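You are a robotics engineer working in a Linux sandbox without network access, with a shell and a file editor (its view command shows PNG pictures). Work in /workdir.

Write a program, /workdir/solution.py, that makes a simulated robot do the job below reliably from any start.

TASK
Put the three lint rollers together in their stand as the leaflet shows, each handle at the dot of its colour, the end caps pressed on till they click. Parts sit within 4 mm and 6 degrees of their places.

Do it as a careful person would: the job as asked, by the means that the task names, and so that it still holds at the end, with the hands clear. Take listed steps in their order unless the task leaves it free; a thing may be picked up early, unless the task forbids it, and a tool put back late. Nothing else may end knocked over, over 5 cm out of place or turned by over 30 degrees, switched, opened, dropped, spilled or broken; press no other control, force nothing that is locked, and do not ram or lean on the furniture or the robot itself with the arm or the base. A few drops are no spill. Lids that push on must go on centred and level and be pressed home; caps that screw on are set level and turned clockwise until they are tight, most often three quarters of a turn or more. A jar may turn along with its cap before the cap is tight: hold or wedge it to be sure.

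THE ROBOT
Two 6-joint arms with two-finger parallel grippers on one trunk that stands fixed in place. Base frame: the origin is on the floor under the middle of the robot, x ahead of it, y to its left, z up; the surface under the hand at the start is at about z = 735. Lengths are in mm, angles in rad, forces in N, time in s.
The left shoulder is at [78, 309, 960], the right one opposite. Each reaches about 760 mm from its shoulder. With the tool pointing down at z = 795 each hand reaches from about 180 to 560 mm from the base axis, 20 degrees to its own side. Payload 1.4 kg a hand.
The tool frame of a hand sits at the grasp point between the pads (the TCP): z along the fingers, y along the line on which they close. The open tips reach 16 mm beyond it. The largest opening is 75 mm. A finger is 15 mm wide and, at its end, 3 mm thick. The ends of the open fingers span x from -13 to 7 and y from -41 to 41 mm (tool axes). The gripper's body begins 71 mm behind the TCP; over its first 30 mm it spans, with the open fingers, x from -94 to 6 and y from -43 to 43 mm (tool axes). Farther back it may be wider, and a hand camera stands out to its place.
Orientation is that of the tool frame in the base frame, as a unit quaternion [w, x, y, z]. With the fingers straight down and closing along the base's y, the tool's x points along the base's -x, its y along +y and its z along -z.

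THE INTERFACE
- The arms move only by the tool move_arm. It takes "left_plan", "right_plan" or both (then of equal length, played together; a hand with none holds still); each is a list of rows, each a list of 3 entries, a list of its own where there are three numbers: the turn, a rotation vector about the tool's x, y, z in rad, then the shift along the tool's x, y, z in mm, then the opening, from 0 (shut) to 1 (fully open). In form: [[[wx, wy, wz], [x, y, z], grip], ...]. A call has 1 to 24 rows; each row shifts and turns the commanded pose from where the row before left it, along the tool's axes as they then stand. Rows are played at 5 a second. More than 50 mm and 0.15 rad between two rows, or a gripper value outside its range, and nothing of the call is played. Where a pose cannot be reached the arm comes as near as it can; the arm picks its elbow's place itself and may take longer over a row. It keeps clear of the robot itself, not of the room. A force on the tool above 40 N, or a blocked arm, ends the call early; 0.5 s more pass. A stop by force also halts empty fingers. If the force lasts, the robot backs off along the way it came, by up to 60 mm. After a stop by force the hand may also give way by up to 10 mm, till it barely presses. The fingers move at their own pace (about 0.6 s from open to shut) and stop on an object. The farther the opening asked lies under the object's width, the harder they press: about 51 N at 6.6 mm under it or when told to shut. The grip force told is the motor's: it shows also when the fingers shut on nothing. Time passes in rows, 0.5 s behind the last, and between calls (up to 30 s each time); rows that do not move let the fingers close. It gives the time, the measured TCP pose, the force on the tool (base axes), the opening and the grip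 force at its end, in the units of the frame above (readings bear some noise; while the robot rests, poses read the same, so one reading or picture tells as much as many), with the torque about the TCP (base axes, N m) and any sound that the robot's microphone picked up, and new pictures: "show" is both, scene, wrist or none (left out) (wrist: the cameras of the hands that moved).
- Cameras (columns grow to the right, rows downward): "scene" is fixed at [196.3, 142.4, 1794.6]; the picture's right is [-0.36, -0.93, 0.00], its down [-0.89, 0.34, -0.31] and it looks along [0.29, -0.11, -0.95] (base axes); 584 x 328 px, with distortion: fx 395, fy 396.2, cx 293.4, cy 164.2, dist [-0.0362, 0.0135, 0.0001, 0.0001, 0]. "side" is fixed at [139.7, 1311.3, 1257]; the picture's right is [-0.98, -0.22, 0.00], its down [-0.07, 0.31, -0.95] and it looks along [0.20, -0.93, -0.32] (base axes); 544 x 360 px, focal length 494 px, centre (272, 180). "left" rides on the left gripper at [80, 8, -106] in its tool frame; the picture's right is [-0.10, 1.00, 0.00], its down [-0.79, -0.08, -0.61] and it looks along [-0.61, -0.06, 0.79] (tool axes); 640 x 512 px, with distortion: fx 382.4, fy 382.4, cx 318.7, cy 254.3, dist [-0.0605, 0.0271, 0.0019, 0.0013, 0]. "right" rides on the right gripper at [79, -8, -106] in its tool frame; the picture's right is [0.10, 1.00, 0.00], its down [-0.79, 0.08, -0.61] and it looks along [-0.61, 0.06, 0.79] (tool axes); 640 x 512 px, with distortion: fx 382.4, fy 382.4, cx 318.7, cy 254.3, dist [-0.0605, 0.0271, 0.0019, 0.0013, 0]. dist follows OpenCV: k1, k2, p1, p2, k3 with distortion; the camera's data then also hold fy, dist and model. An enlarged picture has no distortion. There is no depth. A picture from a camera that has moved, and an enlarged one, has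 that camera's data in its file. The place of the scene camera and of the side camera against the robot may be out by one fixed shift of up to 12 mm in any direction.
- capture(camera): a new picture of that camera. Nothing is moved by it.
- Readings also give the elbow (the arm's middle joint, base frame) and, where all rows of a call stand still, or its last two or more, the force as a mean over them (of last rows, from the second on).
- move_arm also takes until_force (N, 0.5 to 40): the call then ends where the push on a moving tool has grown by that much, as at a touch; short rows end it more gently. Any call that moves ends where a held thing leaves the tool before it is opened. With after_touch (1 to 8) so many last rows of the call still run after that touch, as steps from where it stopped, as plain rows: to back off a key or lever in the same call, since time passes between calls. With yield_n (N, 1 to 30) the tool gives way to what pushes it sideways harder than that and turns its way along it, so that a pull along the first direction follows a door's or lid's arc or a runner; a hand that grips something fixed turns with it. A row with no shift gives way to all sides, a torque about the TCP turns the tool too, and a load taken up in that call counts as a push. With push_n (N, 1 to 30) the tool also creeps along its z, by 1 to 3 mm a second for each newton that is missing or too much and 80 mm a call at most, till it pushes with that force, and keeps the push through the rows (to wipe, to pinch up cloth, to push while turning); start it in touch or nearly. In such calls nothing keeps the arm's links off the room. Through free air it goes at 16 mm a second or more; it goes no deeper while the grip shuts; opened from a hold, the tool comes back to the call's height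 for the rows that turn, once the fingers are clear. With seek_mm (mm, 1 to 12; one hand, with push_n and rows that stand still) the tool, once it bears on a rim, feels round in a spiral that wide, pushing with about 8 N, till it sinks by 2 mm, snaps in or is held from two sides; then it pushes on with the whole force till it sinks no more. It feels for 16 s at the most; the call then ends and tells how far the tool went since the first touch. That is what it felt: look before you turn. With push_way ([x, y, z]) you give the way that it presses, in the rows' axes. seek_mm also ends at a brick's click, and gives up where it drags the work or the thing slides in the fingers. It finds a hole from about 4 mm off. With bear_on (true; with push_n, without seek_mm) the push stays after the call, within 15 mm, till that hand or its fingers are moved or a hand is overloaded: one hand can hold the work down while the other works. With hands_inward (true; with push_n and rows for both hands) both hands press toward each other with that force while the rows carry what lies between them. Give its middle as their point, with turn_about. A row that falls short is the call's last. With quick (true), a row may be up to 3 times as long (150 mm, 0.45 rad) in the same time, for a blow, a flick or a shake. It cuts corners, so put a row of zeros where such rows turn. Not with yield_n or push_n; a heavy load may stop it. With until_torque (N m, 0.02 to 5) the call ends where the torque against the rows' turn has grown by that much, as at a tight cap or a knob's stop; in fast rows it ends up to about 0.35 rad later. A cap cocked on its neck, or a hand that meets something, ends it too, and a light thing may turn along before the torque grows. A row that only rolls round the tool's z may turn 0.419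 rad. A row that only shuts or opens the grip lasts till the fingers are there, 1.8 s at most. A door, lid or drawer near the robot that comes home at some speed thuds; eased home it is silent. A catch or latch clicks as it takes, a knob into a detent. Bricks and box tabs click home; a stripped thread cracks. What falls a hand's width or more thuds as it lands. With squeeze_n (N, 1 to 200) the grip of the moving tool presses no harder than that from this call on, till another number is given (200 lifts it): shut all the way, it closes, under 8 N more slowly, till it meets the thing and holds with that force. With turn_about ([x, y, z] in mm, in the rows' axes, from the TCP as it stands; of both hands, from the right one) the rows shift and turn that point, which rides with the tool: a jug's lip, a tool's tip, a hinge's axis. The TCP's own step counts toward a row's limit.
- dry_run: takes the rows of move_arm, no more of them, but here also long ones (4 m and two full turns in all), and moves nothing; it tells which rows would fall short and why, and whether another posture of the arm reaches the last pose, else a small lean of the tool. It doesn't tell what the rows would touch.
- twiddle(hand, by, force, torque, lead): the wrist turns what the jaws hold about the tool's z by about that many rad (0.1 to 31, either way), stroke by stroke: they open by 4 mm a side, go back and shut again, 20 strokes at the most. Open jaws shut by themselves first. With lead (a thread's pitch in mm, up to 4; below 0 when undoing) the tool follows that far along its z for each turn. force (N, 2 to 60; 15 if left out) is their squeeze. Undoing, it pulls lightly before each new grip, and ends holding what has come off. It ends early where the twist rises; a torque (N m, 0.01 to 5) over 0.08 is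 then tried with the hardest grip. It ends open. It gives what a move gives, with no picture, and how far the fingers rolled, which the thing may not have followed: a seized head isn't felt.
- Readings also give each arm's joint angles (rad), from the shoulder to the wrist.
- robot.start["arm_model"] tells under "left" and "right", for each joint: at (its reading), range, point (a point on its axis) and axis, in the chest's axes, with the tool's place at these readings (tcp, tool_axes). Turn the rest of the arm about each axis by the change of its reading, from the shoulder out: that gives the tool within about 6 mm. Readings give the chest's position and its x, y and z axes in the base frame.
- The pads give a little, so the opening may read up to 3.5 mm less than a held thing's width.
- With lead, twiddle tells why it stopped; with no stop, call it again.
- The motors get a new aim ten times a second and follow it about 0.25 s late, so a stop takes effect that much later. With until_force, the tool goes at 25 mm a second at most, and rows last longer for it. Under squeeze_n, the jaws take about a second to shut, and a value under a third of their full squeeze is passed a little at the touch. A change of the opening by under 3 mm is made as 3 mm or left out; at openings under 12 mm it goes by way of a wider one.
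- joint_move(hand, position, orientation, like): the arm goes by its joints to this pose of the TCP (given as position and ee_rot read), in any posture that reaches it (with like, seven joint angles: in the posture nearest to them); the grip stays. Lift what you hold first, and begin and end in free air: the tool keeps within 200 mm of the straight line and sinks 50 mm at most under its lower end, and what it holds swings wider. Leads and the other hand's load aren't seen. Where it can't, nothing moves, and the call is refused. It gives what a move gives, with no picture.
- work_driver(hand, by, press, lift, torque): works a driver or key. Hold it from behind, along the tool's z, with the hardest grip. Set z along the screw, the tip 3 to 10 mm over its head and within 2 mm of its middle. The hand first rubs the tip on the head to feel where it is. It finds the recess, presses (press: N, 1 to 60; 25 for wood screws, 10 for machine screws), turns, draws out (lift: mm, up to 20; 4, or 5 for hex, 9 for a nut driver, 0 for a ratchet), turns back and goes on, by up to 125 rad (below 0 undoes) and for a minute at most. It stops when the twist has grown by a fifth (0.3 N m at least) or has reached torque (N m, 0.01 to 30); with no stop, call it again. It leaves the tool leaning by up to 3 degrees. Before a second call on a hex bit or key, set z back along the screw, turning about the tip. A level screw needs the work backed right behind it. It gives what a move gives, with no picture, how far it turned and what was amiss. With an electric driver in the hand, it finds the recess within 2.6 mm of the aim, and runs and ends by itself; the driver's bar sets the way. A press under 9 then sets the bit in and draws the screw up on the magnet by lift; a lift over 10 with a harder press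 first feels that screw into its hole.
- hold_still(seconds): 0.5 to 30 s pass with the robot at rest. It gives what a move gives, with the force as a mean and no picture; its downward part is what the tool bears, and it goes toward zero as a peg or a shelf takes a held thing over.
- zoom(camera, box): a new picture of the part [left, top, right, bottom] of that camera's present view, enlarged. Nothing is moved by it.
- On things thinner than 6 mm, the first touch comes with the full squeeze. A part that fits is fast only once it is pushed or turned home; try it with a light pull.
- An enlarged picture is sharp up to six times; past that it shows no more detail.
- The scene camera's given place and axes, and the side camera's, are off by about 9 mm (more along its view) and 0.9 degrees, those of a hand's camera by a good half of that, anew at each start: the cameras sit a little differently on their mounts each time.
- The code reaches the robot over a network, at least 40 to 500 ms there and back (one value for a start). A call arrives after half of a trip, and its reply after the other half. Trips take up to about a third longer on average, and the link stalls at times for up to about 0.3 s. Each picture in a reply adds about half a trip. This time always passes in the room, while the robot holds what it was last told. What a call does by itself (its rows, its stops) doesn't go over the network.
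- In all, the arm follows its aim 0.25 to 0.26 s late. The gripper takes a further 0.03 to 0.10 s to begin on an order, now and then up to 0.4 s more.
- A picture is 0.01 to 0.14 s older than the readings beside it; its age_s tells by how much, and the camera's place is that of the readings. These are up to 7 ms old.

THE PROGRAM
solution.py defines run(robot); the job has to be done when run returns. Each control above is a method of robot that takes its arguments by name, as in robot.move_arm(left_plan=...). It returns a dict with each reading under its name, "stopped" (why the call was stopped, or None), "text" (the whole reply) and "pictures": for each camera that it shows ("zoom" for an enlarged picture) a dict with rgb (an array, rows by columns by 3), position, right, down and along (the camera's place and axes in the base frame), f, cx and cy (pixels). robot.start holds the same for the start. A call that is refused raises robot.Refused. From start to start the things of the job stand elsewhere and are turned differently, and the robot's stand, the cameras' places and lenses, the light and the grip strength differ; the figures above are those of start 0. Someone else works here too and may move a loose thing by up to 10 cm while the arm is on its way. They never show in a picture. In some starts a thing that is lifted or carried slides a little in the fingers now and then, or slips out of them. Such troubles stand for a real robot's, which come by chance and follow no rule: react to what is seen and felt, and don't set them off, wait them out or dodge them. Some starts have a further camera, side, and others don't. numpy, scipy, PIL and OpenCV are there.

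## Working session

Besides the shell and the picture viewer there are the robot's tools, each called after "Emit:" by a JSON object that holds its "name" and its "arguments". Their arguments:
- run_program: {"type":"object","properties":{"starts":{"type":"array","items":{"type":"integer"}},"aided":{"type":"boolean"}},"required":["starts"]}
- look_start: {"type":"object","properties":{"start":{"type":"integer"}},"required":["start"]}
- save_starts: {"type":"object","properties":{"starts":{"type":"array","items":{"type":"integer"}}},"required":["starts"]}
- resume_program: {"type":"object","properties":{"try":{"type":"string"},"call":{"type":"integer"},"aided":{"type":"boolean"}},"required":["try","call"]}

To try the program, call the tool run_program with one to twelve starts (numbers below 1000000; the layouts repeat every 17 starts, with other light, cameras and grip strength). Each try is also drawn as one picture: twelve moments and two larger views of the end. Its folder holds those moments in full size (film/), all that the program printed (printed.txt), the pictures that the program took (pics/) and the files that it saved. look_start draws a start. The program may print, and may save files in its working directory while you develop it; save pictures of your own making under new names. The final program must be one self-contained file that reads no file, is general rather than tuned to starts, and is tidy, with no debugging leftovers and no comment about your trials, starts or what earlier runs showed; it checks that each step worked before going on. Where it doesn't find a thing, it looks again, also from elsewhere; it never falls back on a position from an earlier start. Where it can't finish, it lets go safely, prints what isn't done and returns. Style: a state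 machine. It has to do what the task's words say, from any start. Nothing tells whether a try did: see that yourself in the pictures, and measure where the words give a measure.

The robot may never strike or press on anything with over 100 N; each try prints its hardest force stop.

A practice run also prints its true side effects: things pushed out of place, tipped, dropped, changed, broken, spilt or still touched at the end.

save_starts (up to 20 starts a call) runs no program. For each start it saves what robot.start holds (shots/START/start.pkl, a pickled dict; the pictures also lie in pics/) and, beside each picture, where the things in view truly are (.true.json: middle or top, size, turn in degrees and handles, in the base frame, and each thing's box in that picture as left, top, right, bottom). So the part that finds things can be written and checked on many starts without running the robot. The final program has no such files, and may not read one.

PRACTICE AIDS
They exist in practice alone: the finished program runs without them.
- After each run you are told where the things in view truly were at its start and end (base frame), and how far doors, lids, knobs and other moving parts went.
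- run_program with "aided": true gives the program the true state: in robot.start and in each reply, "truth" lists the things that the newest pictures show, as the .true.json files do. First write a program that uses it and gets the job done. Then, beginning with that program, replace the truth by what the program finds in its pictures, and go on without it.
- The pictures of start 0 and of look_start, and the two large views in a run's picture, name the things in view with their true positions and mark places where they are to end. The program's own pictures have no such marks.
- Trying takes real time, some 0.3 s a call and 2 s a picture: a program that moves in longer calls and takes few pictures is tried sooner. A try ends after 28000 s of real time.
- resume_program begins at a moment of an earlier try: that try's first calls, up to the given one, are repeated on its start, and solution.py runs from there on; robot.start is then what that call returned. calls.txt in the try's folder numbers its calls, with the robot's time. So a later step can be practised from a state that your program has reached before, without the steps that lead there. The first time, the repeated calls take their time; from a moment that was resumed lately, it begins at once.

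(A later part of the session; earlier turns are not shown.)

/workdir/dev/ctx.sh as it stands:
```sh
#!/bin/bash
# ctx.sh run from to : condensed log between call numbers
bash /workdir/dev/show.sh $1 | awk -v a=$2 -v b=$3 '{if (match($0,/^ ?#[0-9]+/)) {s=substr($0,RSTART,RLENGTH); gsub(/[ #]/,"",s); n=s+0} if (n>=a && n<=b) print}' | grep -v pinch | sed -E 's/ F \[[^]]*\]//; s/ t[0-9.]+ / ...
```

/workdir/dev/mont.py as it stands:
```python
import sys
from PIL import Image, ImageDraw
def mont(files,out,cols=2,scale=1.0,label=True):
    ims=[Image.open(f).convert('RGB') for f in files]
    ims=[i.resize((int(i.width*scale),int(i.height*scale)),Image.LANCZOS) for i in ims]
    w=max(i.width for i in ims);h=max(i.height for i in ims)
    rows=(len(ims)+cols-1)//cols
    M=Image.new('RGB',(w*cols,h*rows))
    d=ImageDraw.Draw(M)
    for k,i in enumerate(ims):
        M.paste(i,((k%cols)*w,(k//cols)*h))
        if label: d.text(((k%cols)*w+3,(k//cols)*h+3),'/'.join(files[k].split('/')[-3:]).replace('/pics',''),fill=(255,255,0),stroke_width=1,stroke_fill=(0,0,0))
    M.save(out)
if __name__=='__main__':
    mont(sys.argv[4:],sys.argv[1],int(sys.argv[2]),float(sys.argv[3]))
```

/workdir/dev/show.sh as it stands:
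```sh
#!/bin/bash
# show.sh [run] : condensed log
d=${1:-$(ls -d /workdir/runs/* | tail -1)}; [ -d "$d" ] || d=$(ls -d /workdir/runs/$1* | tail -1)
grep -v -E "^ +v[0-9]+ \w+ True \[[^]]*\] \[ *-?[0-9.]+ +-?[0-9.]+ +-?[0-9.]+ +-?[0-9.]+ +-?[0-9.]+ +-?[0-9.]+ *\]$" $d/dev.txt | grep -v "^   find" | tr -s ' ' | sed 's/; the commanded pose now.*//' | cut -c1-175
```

View /workdir/tmp/m.jpg

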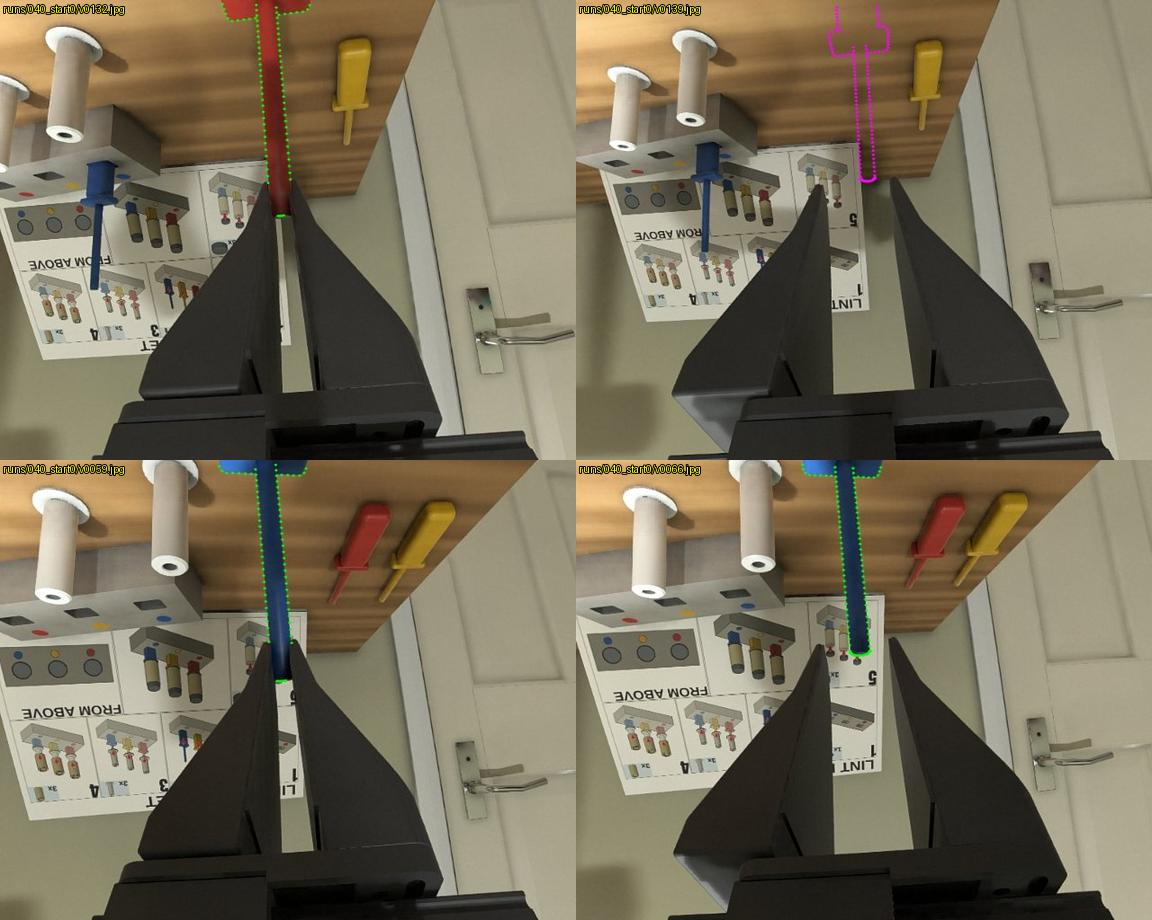

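View /workdir/runs/040_start0/map0020.jpg

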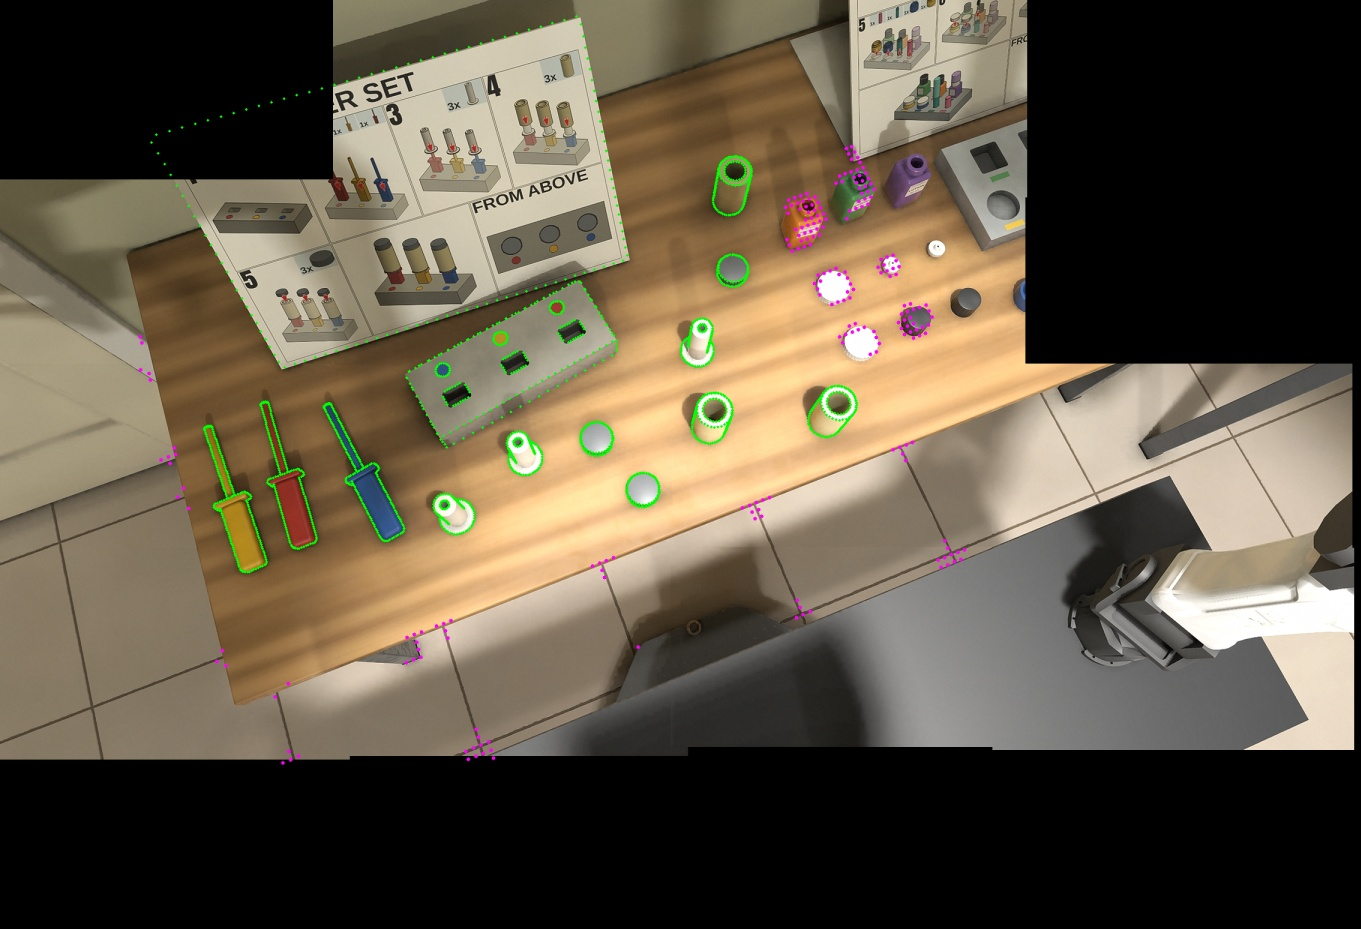

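```bash
cd /workdir && grep -n "TROUBLE" runs/040_start20/dev.txt | head; bash dev/ctx.sh 040_start20 20 260 170 | grep -v "^ v0 " | head -120
```

```text
120:!!!! TROUBLE a pose is out of the left arm's reach
148:!!!! TROUBLE the handle is not where it was put
165:!!!! TROUBLE there is no way to take a handle
238:!!!! TROUBLE there is no way to take a handle
254:!!!! TROUBLE there is no way to take a handle
270:!!!! TROUBLE there is no way to take a handle
#21 CHOOSE l [ 181. 561. 1005.] p15 o 75.00 g 0.10 
 plan handle0 [484. 390. 744.] 48.86 left pitch 22 yaw 3 cpu 0.23
#21 CALIBRATE handle0 l [ 181. 561. 1005.] p15 o 75.00 g 0.10 
#29 CHOOSE handle0 l [382. 200. 946.] p19 o 75.00 g 0.10 
 plan handle0 [481. 388. 744.] 48.89 left pitch 22 yaw 3 cpu 0.14
#29 FETCH handle0 l [382. 200. 946.] p19 o 75.00 g 0.10 
 settle True 1 [-1.8 0.3 2.6] -> [-1.2 -0.4 -0.4]
#65 RAISE_HANDLE handle0 l [553. 392. 754.] p21 o 7.80 g 1.40 | in hand [21.1 -0.1 3. ] a111 tilt 90.1 true [-2.3 -1.2 0. ]
#68 STAND_HANDLE handle0 l [332. 378. 919.] p40 o 6.40 g 59.70 | in hand [18.4 -0. 22.8] a40 tilt 0.5 true [-4.9 -0. -4.4]
#70 watch l [332. 377. 918.] p40 o 6.40 g 59.70 | in hand [18.1 0. 25.5] a45 tilt 5.2 true [-2.1 0.4 -1.8]
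#72 watch l [321. 376. 916.] p44 o 6.40 g 59.80 | in hand [18.1 0. 25.7] a45 tilt 0.5 true [-1.8 -0.2 -1.6]
#72 RELEASE handle0 l [321. 376. 916.] p44 o 6.40 g 59.80 | in hand [18.1 0. 25.7] a45 tilt 0.5 true [-1.8 -0.2 -1.6]
#73 watch l [323. 377. 907.] p45 o 6.40 g 60.10 | in hand [18.1 0. 25.7] a45 tilt 0.4 true [-2.1 0.2 -0.8]
#76 CHOOSE handle0 l [292. 376. 935.] p45 o 24.40 g 0.00 
 plan handle0 [328. 378. 820.] 48.03 left pitch 22 yaw 1 cpu 1.03
#76 FETCH handle0 l [292. 376. 935.] p45 o 24.40 g 0.00 
 settle True 0 [-2. -0.7 -1.8] -> [-2. -0.7 -1.8]
#84 LIFT handle0 l [323. 378. 873.] p21 o 6.90 g 60.40 | in hand [-5.6 -0. -0.3] a21 tilt 0.1 true [ 0. 0.4 -0. ]
#86 BRING handle0 l [323. 378. 908.] p22 o 6.90 g 60.80 | in hand [-5.4 0. -0.6] a21 tilt 0.5 true [-0.7 0.4 -0.3]
#92 INSERT handle0 l [486. 139. 946.] p20 o 6.90 g 60.00 | in hand [-5.5 0. -0.6] a21 tilt 0.9 off [-6.6 -0.5] h73.4 true [-2.3 -2.3 -0.5]
 settle True 1 [-1.9 1.5 9.3] -> [ 3. -1.2 9.4]
#97 watch l [494. 139. 924.] p21 o 6.90 g 60.10 | in hand [-5.6 -0. -0.5] a21 tilt 0.2 off [ 3. -1.2] h51.4 true [-2.9 -1. -1.5]
#98 watch l [494. 139. 909.] p19 o 6.90 g 59.80 | in hand [-5.6 -0. -0.5] a21 tilt 1.9 off [-0.6 0.5] h36.1 true [-2.6 -1.9 -1.2]
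#98 SEAT handle0 l [494. 139. 909.] p19 o 6.90 g 59.80 | in hand [-5.6 -0. -0.5] a21 tilt 1.9 off [-0.6 0.5] h36.1 true [-2.6 -1.9 -1.2]
#99 watch l [490. 141. 881.] p21 o 6.90 g 60.40 | in hand [-5.6 -0. -0.5] a21 tilt 0.1 off [-0.6 0.4] h8.2 true [-2.8 -1. -0.3]
#101 CHECK handle0 l [469. 145. 934.] p22 o 23.90 g 0.10 
 sits -0.92
#104 CHOOSE handle0 l [411. 223. 989.] p21 o 23.90 g 0.10 
 plan handle2 [476. 459. 744.] 48.02 left pitch 22 yaw -1 cpu 0.19
#104 FETCH handle2 l [411. 223. 989.] p21 o 23.90 g 0.10 
 v107 handle2 True [141 0.77 u0.39 s1] [140 0.77 u0.34 s1] [-0. -0. -0. 0.2 -0. 0. ]
 settle True 4 [-1.2 -1.1 2.9] -> [-0.3 -0.7 -0.6]
 v118 handle2 True [59 0.68 u0.28 s19] [70 0.84 u0.75 s3] [ 0.9 -0.5 -5.7 0.2 0.8 -0. ]
 settle True 2 [ 5.6 -3.9 0.3] -> [ 1.1 -0.2 0.6]
 v121 handle2 True [65 0.74 u0.35 s8] [67 0.88 u0.47 s10] [ 0. -0.4 -14.4 0.3 -0.4 -0. ]
 settle True 9 [15.9 1.1 1.4] -> [0.4 0.8 0.7]
 v131 handle2 True [61 0.69 u0.48 s6] [90 0.71 u0.54 s18] [-0. 1.1 19.5 -0.2 0. 0.1]
#156 RAISE_HANDLE handle2 l [527. 459. 754.] p18 o 7.80 g 3.10 | in hand [17.7 0.4 4.8] a108 tilt 90.3 true [16.1 -4.2 -0.1]
#159 STAND_HANDLE handle2 l [305. 458. 911.] p39 o 6.80 g 59.50 | in hand [16.1 0.7 19.6] a40 tilt 1.4 true [-30.5 -2.1 27.4]
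 v160 handle2 True [55 0.68 u0.26 s12] [55 0.67 u0.27 s3] [-5.5 30.5 2.9 10.4 1.6 2.3]
#161 watch l [305. 458. 911.] p39 o 6.80 g 59.50 | in hand [19.6 -0.5 16. ] a51 tilt 12.2 true [-15.4 0.9 25.5]
#163 watch l [283. 450. 907.] p50 o 6.80 g 60.30 | in hand [35.7 1.4 11.3] a69 tilt 20.3 true [12. -4.5 28.8]
!!!! TROUBLE a pose is out of the left arm's reach
#163 RECOVER handle2 l [283. 450. 907.] p50 o 6.80 g 60.30 | in hand [35.7 1.4 11.3] a69 tilt 20.3 true [12. -4.5 28.8]
#164 SURVEY handle2 l [280. 447. 931.] p50 o 6.80 g 60.10 | in hand [35.7 1.4 11.3] a69 tilt 20.3 true [11.7 -3.6 28.2]
#182 CHOOSE handle2 l [ 184. 553. 1003.] p13 o 6.80 g 59.90 | in hand [35.7 1.4 11.4] a69 tilt 57.0 true [14.9 22.7 15.9]
#182 PUT_BACK handle2 l [ 184. 553. 1003.] p13 o 6.80 g 59.90 | in hand [35.7 1.4 11.4] a69 tilt 57.0 true [14.9 22.7 15.9]
#182 SET_DOWN handle2 l [ 184. 553. 1003.] p13 o 6.80 g 59.90 | in hand [35.7 1.4 11.4] a69 tilt 57.0 true [14.9 22.7 15.9]
#184 STAND_HANDLE handle2 l [426. 24. 935.] p68 o 6.80 g 59.80 | in hand [35.7 1.4 11.4] a69 tilt 2.0 true [-4.8 -6.8 31.5]
 v185 handle2 True [19 0.28 u0.23 s21] [53 0.77 u0.29 s15] [-12.3 23.8 -3.4 10.5 4.3 -1.1]
#186 watch l [426. 24. 935.] p68 o 6.80 g 59.80 | in hand [40.8 0. 15.7] a80 tilt 13.2 true [ 5.5 -6.3 36. ]
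#188 watch l [402. 32. 921.] p78 o 6.80 g 60.30 | in hand [35.7 -3. 18.5] a81 tilt 4.9 true [ 1.3 3.7 31.5]
#190 watch l [392. 34. 915.] p79 o 6.80 g 60.20 | in hand [32. -2.7 17.2] a81 tilt 2.0 true [-1.3 2.1 26.7]
#191 RELEASE handle2 l [387. 39. 909.] p79 o 6.80 g 60.00 | in hand [32. -2.7 17.2] a81 tilt 2.2 true [-1.1 2.3 26.1]
#192 watch l [387. 39. 899.] p79 o 6.80 g 60.40 | in hand [32. -2.7 17.2] a81 tilt 2.1 true [-0.7 1.8 26.8]
 v195 handle2 False [23 0.32 u0.06 s14] [32 0.44 u0.20 s17] [-13.2 6.6 -12.2 1.9 -0. -0.2]
!!!! TROUBLE the handle is not where it was put
#195 RECOVER handle2 l [342. 77. 909.] p80 o 23.70 g 0.00 
#197 SURVEY handle2 l [328. 89. 914.] p80 o 27.70 g 0.00 
#215 CHOOSE handle2 l [ 182. 554. 1004.] p13 o 27.70 g 0.00 
 plan handle2 [337. 126. 744.] -inf None cpu 0.61
!!!! TROUBLE there is no way to take a handle
#215 RECOVER handle2 l [ 182. 554. 1004.] p13 o 27.70 g 0.00 
#216 SURVEY handle2 l [ 173. 542. 1051.] p12 o 27.70 g 0.00 
#234 CHOOSE handle2 l [ 183. 553. 1004.] p12 o 27.70 g 0.10 
 plan handle1 [477. 526. 744.] 35.45 left pitch 15 yaw -1 cpu 0.21
#234 FETCH handle1 l [ 183. 553. 1004.] p12 o 27.70 g 0.10 
 settle True 4 [-2.6 1.9 6.3] -> [-0.5 -0.3 -1. ]
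 v248 handle1 True [76 0.89 u0.75 s30] [71 0.84 u0.68 s0] [ 2. 0.2 -0. 0. 0.5 -0.1]
 settle True 2 [-0.7 -3.8 -0.9] -> [ 0.9 0.1 -0.7]
#256 RAISE_HANDLE handle1 l [554. 529. 753.] p16 o 7.70 g 2.10 | in hand [23. -0.1 3.2] a106 tilt 90.0 true [-0.8 -3.7 -0. ]
#259 STAND_HANDLE handle1 l [299. 534. 917.] p39 o 6.60 g 59.70 | in hand [20.1 -0.1 23.2] a40 tilt 1.1 true [-0.2 -0.8 -0.7]
```

```bash
cd /workdir && grep -n "TROUBLE" runs/040_start29/dev.txt | head; bash dev/show.sh 040_start29 | grep -v "^ v0 " | grep -n -B22 -A3 "a spool is not where" | head -90 | cut -c1-160
```

```text
104:!!!! TROUBLE the handle has slipped out of the fingers
297:!!!! TROUBLE a spool is not where it was
374:!!!! TROUBLE a spool is not where it was
390:!!!! TROUBLE a spool is not where it was
406:!!!! TROUBLE a spool is not where it was
422:!!!! TROUBLE a spool is not where it was
438:!!!! TROUBLE a spool is not where it was
117- v293 spool0 True [71 0.80 u0.46 s3] [71 0.80 u0.36 s1] [-0.1 0. -0.1 -0. 0.3 2.8]
118-#293 t414.1 INSERT spool0 l [442. 308. 994.] p22 o 21.60 g 20.90 F [-1.8 -0.1 -2. ] | in hand [-2.6 0.1 -1.6] a22 tilt 0.7 off [-2.9 -0.6] h199.6
119- v295 spool0 True [69 0.78 u0.44 s1] [71 0.81 u0.43 s0] [-0.1 -0.5 -0.6 0.8 0.7 4.1]
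120- settle True 4 [ 0.1 -0.6 8.5] -> [0.9 0.4 9.1]
121-#301 t424.3 watch l [445. 309. 973.] p22 o 21.60 g 19.90 F [-0.4 -0.9 -0.3] | in hand [-2.7 0.1 -1.4] a22 tilt 0.2 off [0.9 0.3] h178.1
122-#302 t426.4 watch l [445. 308. 953.] p19 o 21.60 g 20.60 F [0.5 0. 0.3] | in hand [-2.7 0.1 -1.4] a22 tilt 3.1 off [-2. -0.] h158.6
123-#302 t426.4 SEAT spool0 l [445. 308. 953.] p19 o 21.60 g 20.60 F [0.5 0. 0.3] | in hand [-2.7 0.1 -1.4] a22 tilt 3.1 off [-2. -0.] h158.6
124-#303 t430.5 watch l [447. 308. 877.] p22 o 21.60 g 20.10 F [ 1. -0.6 7.4] | in hand [-2.7 0.1 -1.4] a22 tilt 0.1 off [2.8 0.2] h82.0
125-#305 t434.0 CHECK spool0 l [421. 306. 927.] p22 o 39.60 g 0.10 F [ 0.6 0.2 -1. ] 
126- sits 0.77
127-#308 t436.4 CHOOSE spool0 l [356. 244. 992.] p21 o 39.60 g 0.00 F [ 0.2 0. -1.1] 
128- plan spool1 [233. 337. 774.] 43.24 left pitch -10 yaw 12 [227. 82. 735.] cpu 2.73
129-#308 t436.4 FETCH spool1 l [356. 244. 992.] p21 o 39.60 g 0.00 F [ 0.2 0. -1.1] 
130- settle True 1 [-3. -0.5 0. ] -> [-2. -0.2 -0.3]
131-#317 t451.8 LIFT spool1 l [229. 337. 791.] p11 o 21.60 g 21.30 F [ 0.3 -0.3 -0.2] | in hand [-3.9 0. 1.3] a-10 tilt 0.2
132-#319 t453.5 SET_DOWN spool1 l [231. 337. 826.] p10 o 21.60 g 21.10 F [-0.4 -0.3 -0.1] | in hand [-3.1 0. 0.5] a-11 tilt 0.8
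133-#322 t457.0 RELEASE spool1 l [225. 82. 819.] p11 o 21.60 g 21.50 F [-0.9 1.2 -0.3] | in hand [-3.2 0. 0.6] a-11 tilt 0.0
134-#323 t459.4 watch l [224. 82. 791.] p11 o 21.60 g 21.80 F [0.9 1.4 6.8] | in hand [-3.2 0. 0.6] a-11 tilt 0.1
135-#326 t462.8 CHOOSE spool1 l [233. 81. 847.] p11 o 38.50 g 0.20 F [-0.1 0. -0.4] 
136- plan spool1 [225. 84. 775.] 30.20 left pitch 8 yaw -3 cpu 1.07
137-#326 t462.8 FETCH spool1 l [233. 81. 847.] p11 o 38.50 g 0.20 F [-0.1 0. -0.4] 
138- v329 spool1 False [54 0.50 u0.11 s5] [51 0.47 u0.07 s1] [ 1.3 -1.2 1.2 -0.2 -0.2 0. ]
139:!!!! TROUBLE a spool is not where it was
140-#329 t466.6 RECOVER spool1 l [214. 84. 857.] p8 o 50.40 g 0.10 F [ 0.7 -1.3 1.1] 
141-#330 t468.6 SURVEY spool1 l [209. 85. 907.] p8 o 50.40 g 0.00 F [-0.2 0.6 -1.8] 
142-#347 t473.4 CHOOSE spool1 l [ 190. 579. 1013.] p18 o 50.40 g 0.00 F [-0.7 -1.5 -1.3] 
--
151- v360 spool2 True [62 0.75 u0.41 s1] [67 0.81 u0.47 s0] [ 0.5 0.1 -0.5 0.1 0.1 4.5]
152-#360 t501.3 INSERT spool2 l [427. 240. 995.] p14 o 21.60 g 20.20 F [-1.7 0.6 -1.2] | in hand [-6.1 -0.2 -1.2] a14 tilt 0.7 off [0.3 0.1] h200.9
153- v362 handle2 True [39 0.80 u0.44 s1] [38 0.78 u0.39 s0] [ 0. -0.1 -0.1 0.1 0. 0.3]
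154- v364 spool2 True [65 0.79 u0.51 s1] [61 0.74 u0.48 s2] [ 0. 0. -0.1 0.1 0.1 -3.9]
155- settle True 0 [ 0.7 -0. 10.4] -> [ 0.7 -0. 10.4]
156-#364 t505.2 watch l [427. 239. 974.] p15 o 21.60 g 20.60 F [1.3 1. 0.7] | in hand [-6.2 -0.3 -1. ] a14 tilt 0.3 off [ 0.7 -0. ] h179.3
157-#365 t507.8 watch l [427. 239. 954.] p11 o 21.60 g 20.80 F [ 0.1 -0.3 -0.1] | in hand [-6.2 -0.3 -1. ] a14 tilt 3.2 off [-2. 0.7] h159.2
158-#365 t507.8 SEAT spool2 l [427. 239. 954.] p11 o 21.60 g 20.80 F [ 0.1 -0.3 -0.1] | in hand [-6.2 -0.3 -1. ] a14 tilt 3.2 off [-2. 0.7] h159.2
159-#366 t511.9 watch l [426. 239. 876.] p14 o 21.60 g 20.40 F [ 0.2 -0.7 6.5] | in hand [-6.2 -0.3 -1. ] a14 tilt 0.4 off [-0.2 -0.3] h81.7
160-#368 t515.4 CHECK spool2 l [411. 241. 932.] p14 o 38.50 g 0.00 F [-0.9 0.5 -1. ] 
161- v371 spool0 True [77 0.72 u0.49 s0] [77 0.72 u0.41 s0] [ 0. 0.1 -0. 0.1 0. -0.4]
162- sits 0.83
163-#371 t517.7 CHOOSE spool2 l [358. 245. 994.] p21 o 38.50 g 0.00 F [ 1.1 -0.1 0.8] 
164- plan spool1 [227. 84. 774.] 32.43 right pitch 46 yaw -263 cpu 1.12
165-#373 t523.1 CALIBRATE spool1 r [ 179. -562. 1006.] p15 o 74.90 g 0.00 F [-1. 0.5 0.1] 
166- v377 handle1 True [54 0.89 u0.40 s4] [54 0.89 u0.34 s3] [-0.2 -0.6 -0.4 -0.2 0.1 -1.4]
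167- v377 spool2 True [84 0.78 u0.64 s2] [84 0.78 u0.63 s1] [-0.5 0.4 0.3 0. -0. 0.2]
168- v381 handle0 True [121 0.76 u0.55 s3] [145 0.90 u0.65 s7] [-0.6 -0.7 -0.4 -0.3 0.3 -3.1]
169-#381 t532.8 CHOOSE spool1 r [368. 105. 934.] p29 o 74.90 g 0.10 F [-1.8 -1.1 -0.7] 
170- plan spool1 [225. 84. 774.] 30.48 left pitch 8 yaw -23 cpu 1.00
171-#384 t541.8 FETCH spool1 l [ 191. 579. 1003.] p16 o 38.50 g 0.10 F [ 0.5 -0.3 -0.6] 
172- v387 spool1 False [61 0.52 u0.15 s2] [63 0.55 u0.13 s1] [ 0.6 -1.2 0.6 -0.1 -0. -0.6]
173:!!!! TROUBLE a spool is not where it was
174-#387 t546.6 RECOVER spool1 l [213. 89. 854.] p7 o 50.40 g 0.00 F [ 0.3 -0.9 1.1] 
175-#388 t548.7 SURVEY spool1 l [209. 91. 903.] p8 o 50.40 g 0.10 F [-0.3 -0.7 -1.2] 
176-#405 t553.5 CHOOSE spool1 l [ 190. 577. 1010.] p18 o 50.40 g 0.00 F [ 0.2 -2. -1.1] 
177- plan spool1 [226. 84. 774.] 30.55 left pitch 8 yaw -23 cpu 1.07
178-#405 t553.5 FETCH spool1 l [ 190. 577. 1010.] p18 o 50.40 g 0.00 F [ 0.2 -2. -1.1] 
179- v408 spool1 False [62 0.50 u0.14 s1] [61 0.48 u0.09 s1] [ 0.4 -1.2 0.8 -0.1 -0.2 2.2]
180:!!!! TROUBLE a spool is not where it was
181-#408 t567.3 RECOVER spool1 l [214. 90. 855.] p8 o 50.40 g 0.00 F [0.5 0. 0.4] 
182-#409 t569.5 SURVEY spool1 l [211. 93. 905.] p8 o 50.40 g 0.10 F [ 0.9 0.8 -1.2] 
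183-#426 t574.2 CHOOSE spool1 l [ 191. 577. 1011.] p18 o 50.40 g 0.00 F [-0.2 -1.3 -1.1] 
184- plan spool1 [226. 84. 774.] 30.61 left pitch 8 yaw -23 cpu 1.20
185-#426 t574.2 FETCH spool1 l [ 191. 577. 1011.] p18 o 50.40 g 0.00 F [-0.2 -1.3 -1.1] 
186- v429 spool1 False [64 0.54 u0.15 s1] [64 0.54 u0.12 s1] [ 0.3 -1.2 0.7 -0.1 -0.2 -2.2]
187:!!!! TROUBLE a spool is not where it was
188-#429 t589.5 RECOVER spool1 l [213. 89. 854.] p7 o 50.40 g 0.10 F [ 0.6 -0.2 0.3] 
189-#430 t591.5 SURVEY spool1 l [208. 90. 905.] p8 o 50.40 g 0.10 F [ 0.7 0.2 -0.5] 
190-#447 t596.3 CHOOSE spool1 l [ 191. 578. 1014.] p18 o 50.40 g 0.10 F [-1.1 -1.4 -1.2] 
191- plan spool1 [226. 84. 774.] 30.54 left pitch 8 yaw -23 cpu 1.06
192-#447 t596.3 FETCH spool1 l [ 191. 578. 1014.] p18 o 50.40 g 0.10 F [-1.1 -1.4 -1.2] 
193- v450 spool1 False [59 0.52 u0.14 s1] [60 0.52 u0.11 s2] [ 0.2 -1.3 1. -0.1 -0.2 -1.1]
194:!!!! TROUBLE a spool is not where it was
195-#450 t610.6 RECOVER spool1 l [213. 90. 851.] p7 o 50.40 g 0.00 F [ 0. -0.9 0.8] 
196-#451 t612.6 SURVEY spool1 l [209. 92. 900.] p8 o 50.40 g 0.10 F [ 0.2 0.3 -0.4] 
197-#468 t617.4 CHOOSE spool1 l [ 190. 578. 1011.] p18 o 50.40 g 0.00 F [-0.8 -0.9 -0.6] 
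198- plan spool1 [226. 84. 774.] 30.55 left pitch 8 yaw -23 cpu 1.04
199-#468 t617.4 FETCH spool1 l [ 190. 578. 1011.] p18 o 50.40 g 0.00 F [-0.8 -0.9 -0.6] 
200- v471 spool1 False [64 0.50 u0.11 s1] [64 0.50 u0.10 s1] [ 0.5 -1.1 0.8 -0.1 -0.2 2.9]
201:!!!! TROUBLE a spool is not where it was
202-#471 t631.3 RECOVER spool1 l [214. 89. 854.] p7 o 50.40 g 0.00 F [-0.3 -0.6 0.2] 
203-#472 t633.3 SURVEY spool1 l [210. 91. 904.] p8 o 50.40 g 0.00 F [-0.3 0.7 -1.8] 
204-#489 t638.1 CHOOSE spool1 l [ 191. 577. 1012.] p18 o 50.40 g 0.10 F [-0.9 -0.9 -0.1] 
```

```bash
cd /workdir && ls runs/040_start20/v01[0-6]*.jpg; python3 dev/mont.py tmp/m.jpg 3 0.75 runs/040_start20/v0107.jpg runs/040_start20/v0110.jpg runs/040_start20/v0118.jpg runs/040_start20/v0121.jpg runs/040_start20/v0131.jpg runs/040_start20/v0160.jpg  runs/040_start29/v0326.jpg runs/040_start29/v0329.jpg runs/040_start29/v0387.jpg
```

```text
runs/040_start20/v0104.jpg
runs/040_start20/v0107.jpg
runs/040_start20/v0110.jpg
runs/040_start20/v0112.jpg
runs/040_start20/v0118.jpg
runs/040_start20/v0121.jpg
runs/040_start20/v0131.jpg
runs/040_start20/v0160.jpg
```

View /workdir/tmp/m.jpg

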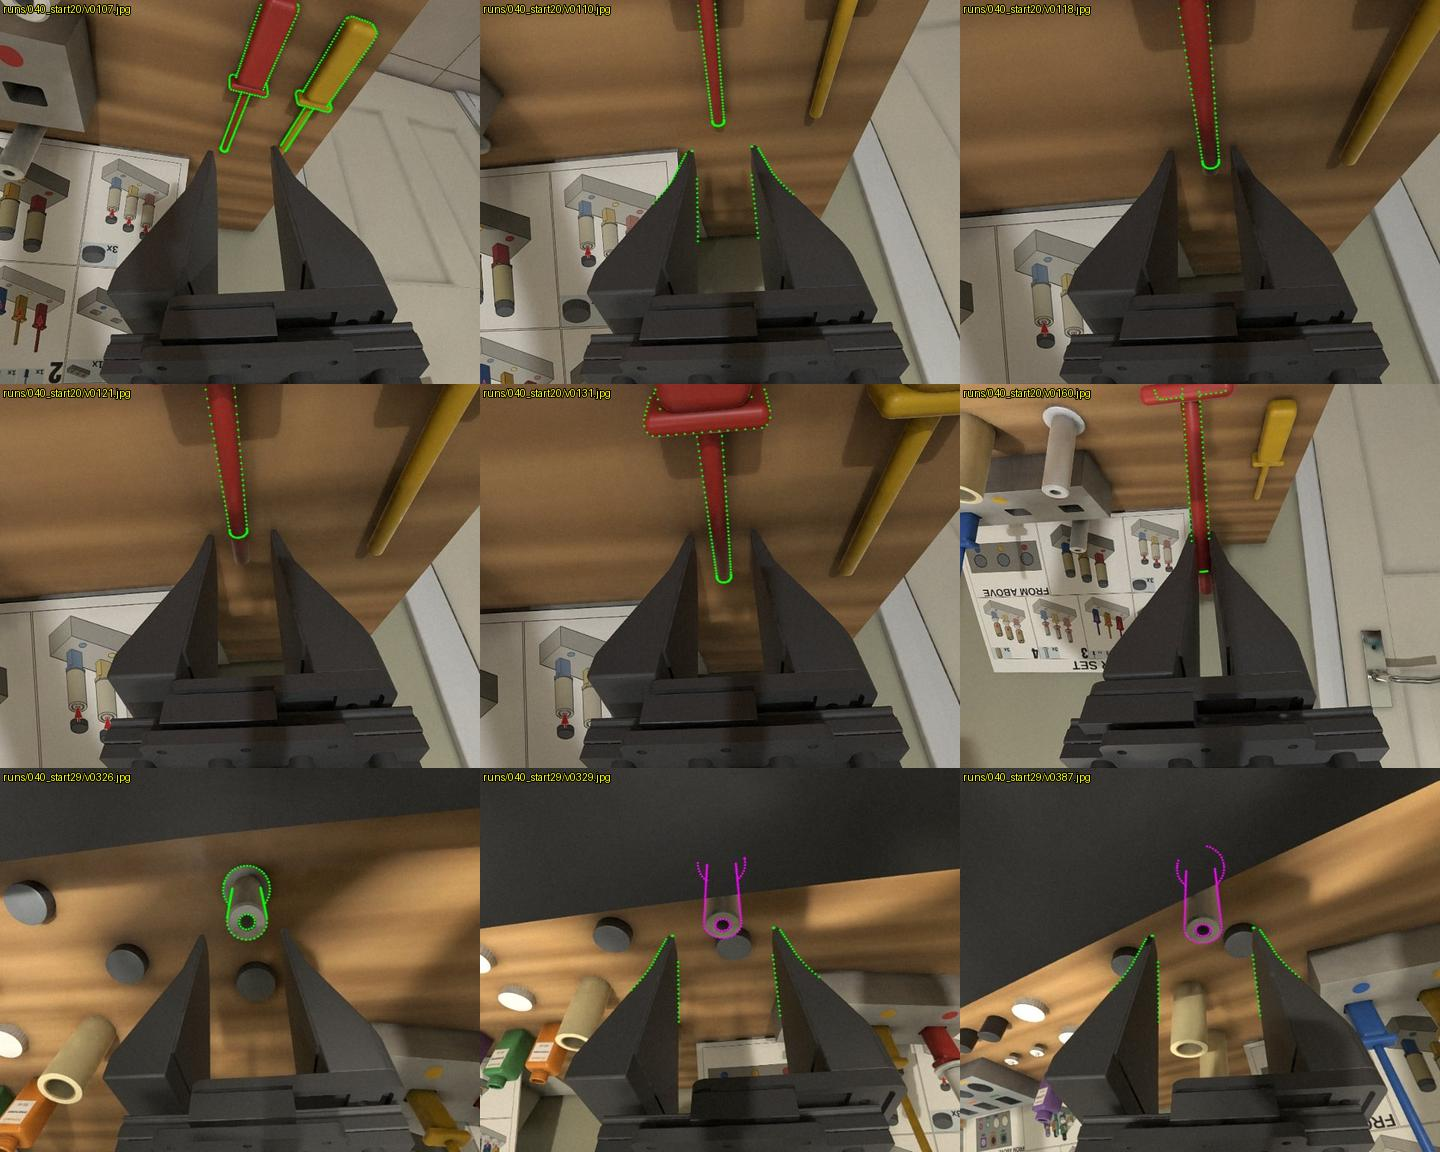

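```bash
cd /workdir && cat src/c_vision.py
```

```text
# ---------------------------------------------------------------- pictures

class View:
    """A picture with its lens. Points are given in the camera's frame."""

    def __init__(self, picture):
        self.rgb = picture["rgb"]
        self.size = np.array(self.rgb.shape[1::-1])
        self.f = np.array([picture["f"], picture.get("fy", picture["f"])], float)
        self.centre = np.array([picture["cx"], picture["cy"]], float)
        self.dist = np.array(picture.get("dist", np.zeros(5)), float)
        self.smooth = cv2.GaussianBlur(self.rgb.astype(np.float32), (0, 0), 0.8)
        self.known = {}

    def pixels(self, X):
        x, y = np.moveaxis(np.clip(X[..., :2] / np.maximum(X[..., 2:], 1), -1.5, 1.5), -1, 0)
        k1, k2, p1, p2, k3 = self.dist
        r = x * x + y * y
        bent = [x * k + 2 * p1 * x * y + p2 * (r + 2 * x * x), y * k + p1 * (r + 2 * y * y) + 2 * p2 * x * y]
        return np.stack(bent, -1) * self.f + self.centre

    def shows(self, u, margin=4):
        return ((u > margin) & (u < self.size - 1 - margin)).all(-1)

    def colours(self, u):
        return sample(self.smooth, u)

    def project(self, T, X, D):
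        """Pixels and normals of edge points at pose T, and how the pixels move with a twist of T."""
        u = self.pixels(apply(T, X))
        along = unit(self.pixels(apply(T, X + 0.1 * D)) - u)
        steps = np.diag([1e-2] * 3 + [1e-4] * 3)
        J = np.stack([(self.pixels(apply(T @ twist(d), X)) - u) / d.sum() for d in steps], -1)
        return u, along[:, ::-1] * (1, -1), J

    def find_edges(self, u, normal, reach):
        """Offsets along the normals to the likeliest edges within reach, and weights for their contrast."""
        half = int(2 * reach + 2)
        d = np.arange(-half, half + 1.0)
        line = u[:, None] + normal[:, None] * np.r_[-half - 1, d, half + 1][:, None]
        across = 1.5 * normal[:, None, ::-1] * (1, -1)
        colour = sum(self.colours(line + k * across) for k in (-1, 0, 1)) / 3
        change, mean = (colour[:, 2:] - colour[:, :-2]) / 2, colour.mean(1, keepdims=True) + 1
        change -= 0.6 * unit(mean) * (change * unit(mean)).sum(-1, keepdims=True)    # shadows count for less
        slope = np.linalg.norm(change, axis=-1) * 28 / np.sqrt(mean.sum(-1) + 50)
        peak = np.zeros(slope.shape, bool)
        peak[:, 1:-1] = (slope[:, 1:-1] >= slope[:, :-2]) & (slope[:, 1:-1] > slope[:, 2:])
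        merit = peak * np.minimum(slope, 10 + 0.2 * slope) * np.exp(-0.5 * (d / reach) ** 2)
        k = np.clip(merit.argmax(1), 1, 2 * half - 1)
        a, b, c = (slope[np.arange(len(k)), k + i] for i in (-1, 0, 1))
        offset = d[k] + np.clip(0.5 * (a - c) / np.minimum(a - 2 * b + c, -1e-6), -0.5, 0.5)
        return offset, np.clip((b - 1.5) / 3, 0, 1) * (merit.max(1) > 0)

    def remember(self, key, function, *arguments):
            self.known[key] = function(self, *arguments)

    def field(self, blur):
        return self.remember(blur, edge_field, blur)


def sample(image, u):
    grid = u.reshape(len(u), -1, 2).astype(np.float32)
    values = cv2.remap(image, grid, None, cv2.INTER_LINEAR, borderMode=cv2.BORDER_REPLICATE)
    return values.reshape(u.shape[:-1] + image.shape[2:])


def edge_field(view, blur):
    """The direction of the edges as (cos, sin) of twice its angle, with a length that saturates at one."""
    total = view.smooth.sum(-1, keepdims=True)
    image = np.dstack([400 * view.smooth / (total + 30), 0.3 * total])
    gx, gy = cv2.Sobel(image, -1, 1, 0) / 8, cv2.Sobel(image, -1, 0, 1) / 8
    field = np.dstack([(gx * gx - gy * gy).sum(-1), 2 * (gx * gy).sum(-1)])
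    strength = (gx * gx + gy * gy).sum(-1, keepdims=True)
    return cv2.GaussianBlur(field / (strength + 36), (0, 0), blur)


def double_angle(normal):
    return np.column_stack([normal[:, 0] ** 2 - normal[:, 1] ** 2, 2 * normal[:, 0] * normal[:, 1]])


class Fit:
    """A pose in the camera's frame as the edges give it, starting from a guess with a covariance.

    share: how many of the expected edge points were found; support: the same for those that fix the
    least certain direction; surprise: the squared distance from the guess, in standard deviations.
    """

    def __init__(self, view, edges, guess, cov):
        self.view, self.edges, self.guess, self.cov = view, edges, guess, cov + spread(0.1, 0.15)
        self.T, self.count, self.share, self.support, self.surprise = guess, 0, 0.0, 0.0, 0.0
        X, D = edges(guess)
        self.expected = len(X)
        if len(X) < 12:
            return
        u, normal, J = view.project(guess, X, D)
        doubt = np.sqrt(np.einsum("nij,jk,nik->n", J, cov, J).mean())
        starts = self.search(u, normal, J, doubt) if doubt > 2.5 else [np.zeros(6)]
        results = [self.refine(guess @ twist(start), 4.0 if doubt > 1.5 else 2.5) for start in starts]
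        self.T, self.count, self.share, self.support, self.surprise, self.info, self.slope = max(
            results, key=lambda result: result[2] + 0.3 * result[3] - 0.004 * result[4])

    @property
    def good(self):
        return bool(self.share > 0.6 and self.support > 0.2 and self.count >= 20 and self.surprise < 30)

    def search(self, u, normal, J, doubt):
        """A few distinct twists at which the edges of the picture run like those of the shape."""
        keep = RNG.permutation(len(u))[:100]
        u, J, wanted = u[keep], J[keep], double_angle(normal[keep])
        root = np.linalg.cholesky(self.cov)
        moves = (J @ root).reshape(-1, 6).T

        def merit(z, blur):
            found = sample(self.view.field(blur), u + (z @ moves).reshape(len(z), -1, 2))
            return (found * wanted).sum(-1).mean(1) * blur - 0.004 * (z * z).sum(1)

        z = 1.4 * RNG.standard_normal((int(np.clip(30 * doubt ** 2, 500, 24000)), 6))
        z = z[np.argsort(-merit(z, 3))[:40]]
        for size, blur in ((4, 3), (2.5, 3), (2, 1.5), (1, 1.5)):
            tries = z[:, None] + RNG.standard_normal((len(z), 30, 6)) * min(size / doubt, 0.7)
            merits = merit(tries.reshape(-1, 6), blur).reshape(len(z), -1)
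            z = tries[np.arange(len(z)), merits.argmax(1)][np.argsort(-merits.max(1))]
        chosen = []
        for candidate in z:
            if len(chosen) < 3 and all(((candidate - other) @ moves).std() > 3 for other in chosen):
                chosen.append(candidate)
        return [root @ candidate for candidate in chosen]

    def refine(self, T, reach):
        """Draws the shape onto the nearest edges. A seventh unknown is how much fatter it looks than it is."""
        prior = block_diag(np.linalg.inv(self.cov), 1 / 0.35 ** 2)
        for reach in (reach, reach, 2.0, 1.5, 1.3, 1.3):
            X, D = self.edges(T)
            if len(X) < 12:
                return T, 0, 0.0, 0.0, 0.0, None, None
            u, normal, J = self.view.project(T, X, D)
            offset, contrast = self.view.find_edges(u, normal, reach)
            A = np.column_stack([np.einsum("ni,nij->nj", normal, J), np.ones(len(X))])
            moved, step = np.r_[untwist(inv(self.guess) @ T), 0], np.zeros(7)
            worth = min(0.5, 30 / len(X)) / 0.35 ** 2    # neighbouring points share their errors
            for _ in range(5):
                weight = worth * contrast / (1 + ((offset - A @ step) / (0.6 * reach)) ** 2) ** 2
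                info = A.T @ (A * weight[:, None])
                step = np.linalg.solve(info + prior, A.T @ (weight * offset) - prior @ moved)
            T = T @ twist(step[:6])
        rest = offset - A @ step
        found = (np.abs(rest) < 1.0) & (contrast > 0.3)
        support = eigvalsh(worth * A[found].T @ A[found] + prior, worth * A.T @ A + prior)[0]
        moved = untwist(inv(self.guess) @ T)
        info = info[:6, :6] - np.outer(info[6, :6], info[6, :6]) / (info + prior)[6, 6]
        return T, found.sum(), found.mean(), support, moved @ prior[:6, :6] @ moved, info, A[:, :6].T @ (weight * rest)


def sweep(view, eye, shape, tilt, roll, turns, count=8):
    """Poses on the table at which the shape's edges run like those in the picture, the likeliest first."""
    (near, far), (right, left) = AREA
    grid = box(np.arange(-60, 60, 3), np.arange(-60, 60, 3), [0])
    field, found = view.field(3), []
    for x, y, turn in itertools.product(np.arange(near + 60, far + 60, 120), np.arange(right + 60, left + 60, 120), turns):
        placed = resting(shape, rot(turn * DEG * UP) @ rot([0, tilt * DEG, 0]) @ rot(roll * DEG * UP), (x, y))
        T = inv(eye) @ placed
        if T[2, 3] < 50 or not view.shows(view.pixels(T[:3, 3]), -90 * view.f[0] / T[2, 3]):
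            continue
        X, D = shape.edges(inv(T)[:3, 3])
        keep = np.linspace(0, len(X) - 1, 64).astype(int)
        u, normal, J = view.project(T, X[keep], D[keep])
        moves = (grid @ placed[:3, :3] @ J[..., :3].reshape(-1, 3).T).reshape(len(grid), -1, 2)
        merit = sample(field, u + moves).reshape(len(grid), -1) @ double_angle(normal).ravel()
        peaks = np.flatnonzero(merit == cv2.dilate(merit.reshape(40, 40), np.ones((9, 9))).ravel())
        found += [(merit[k], shift(*grid[k]) @ placed) for k in peaks[np.argsort(-merit[peaks])[:4]]]
    chosen = []
    for _, T in sorted(found, key=lambda entry: -entry[0]):
        if len(chosen) < count and all(np.linalg.norm(T[:3, 3] - other[:3, 3]) > 15 for other in chosen):
            chosen.append(T)
    return chosen
```

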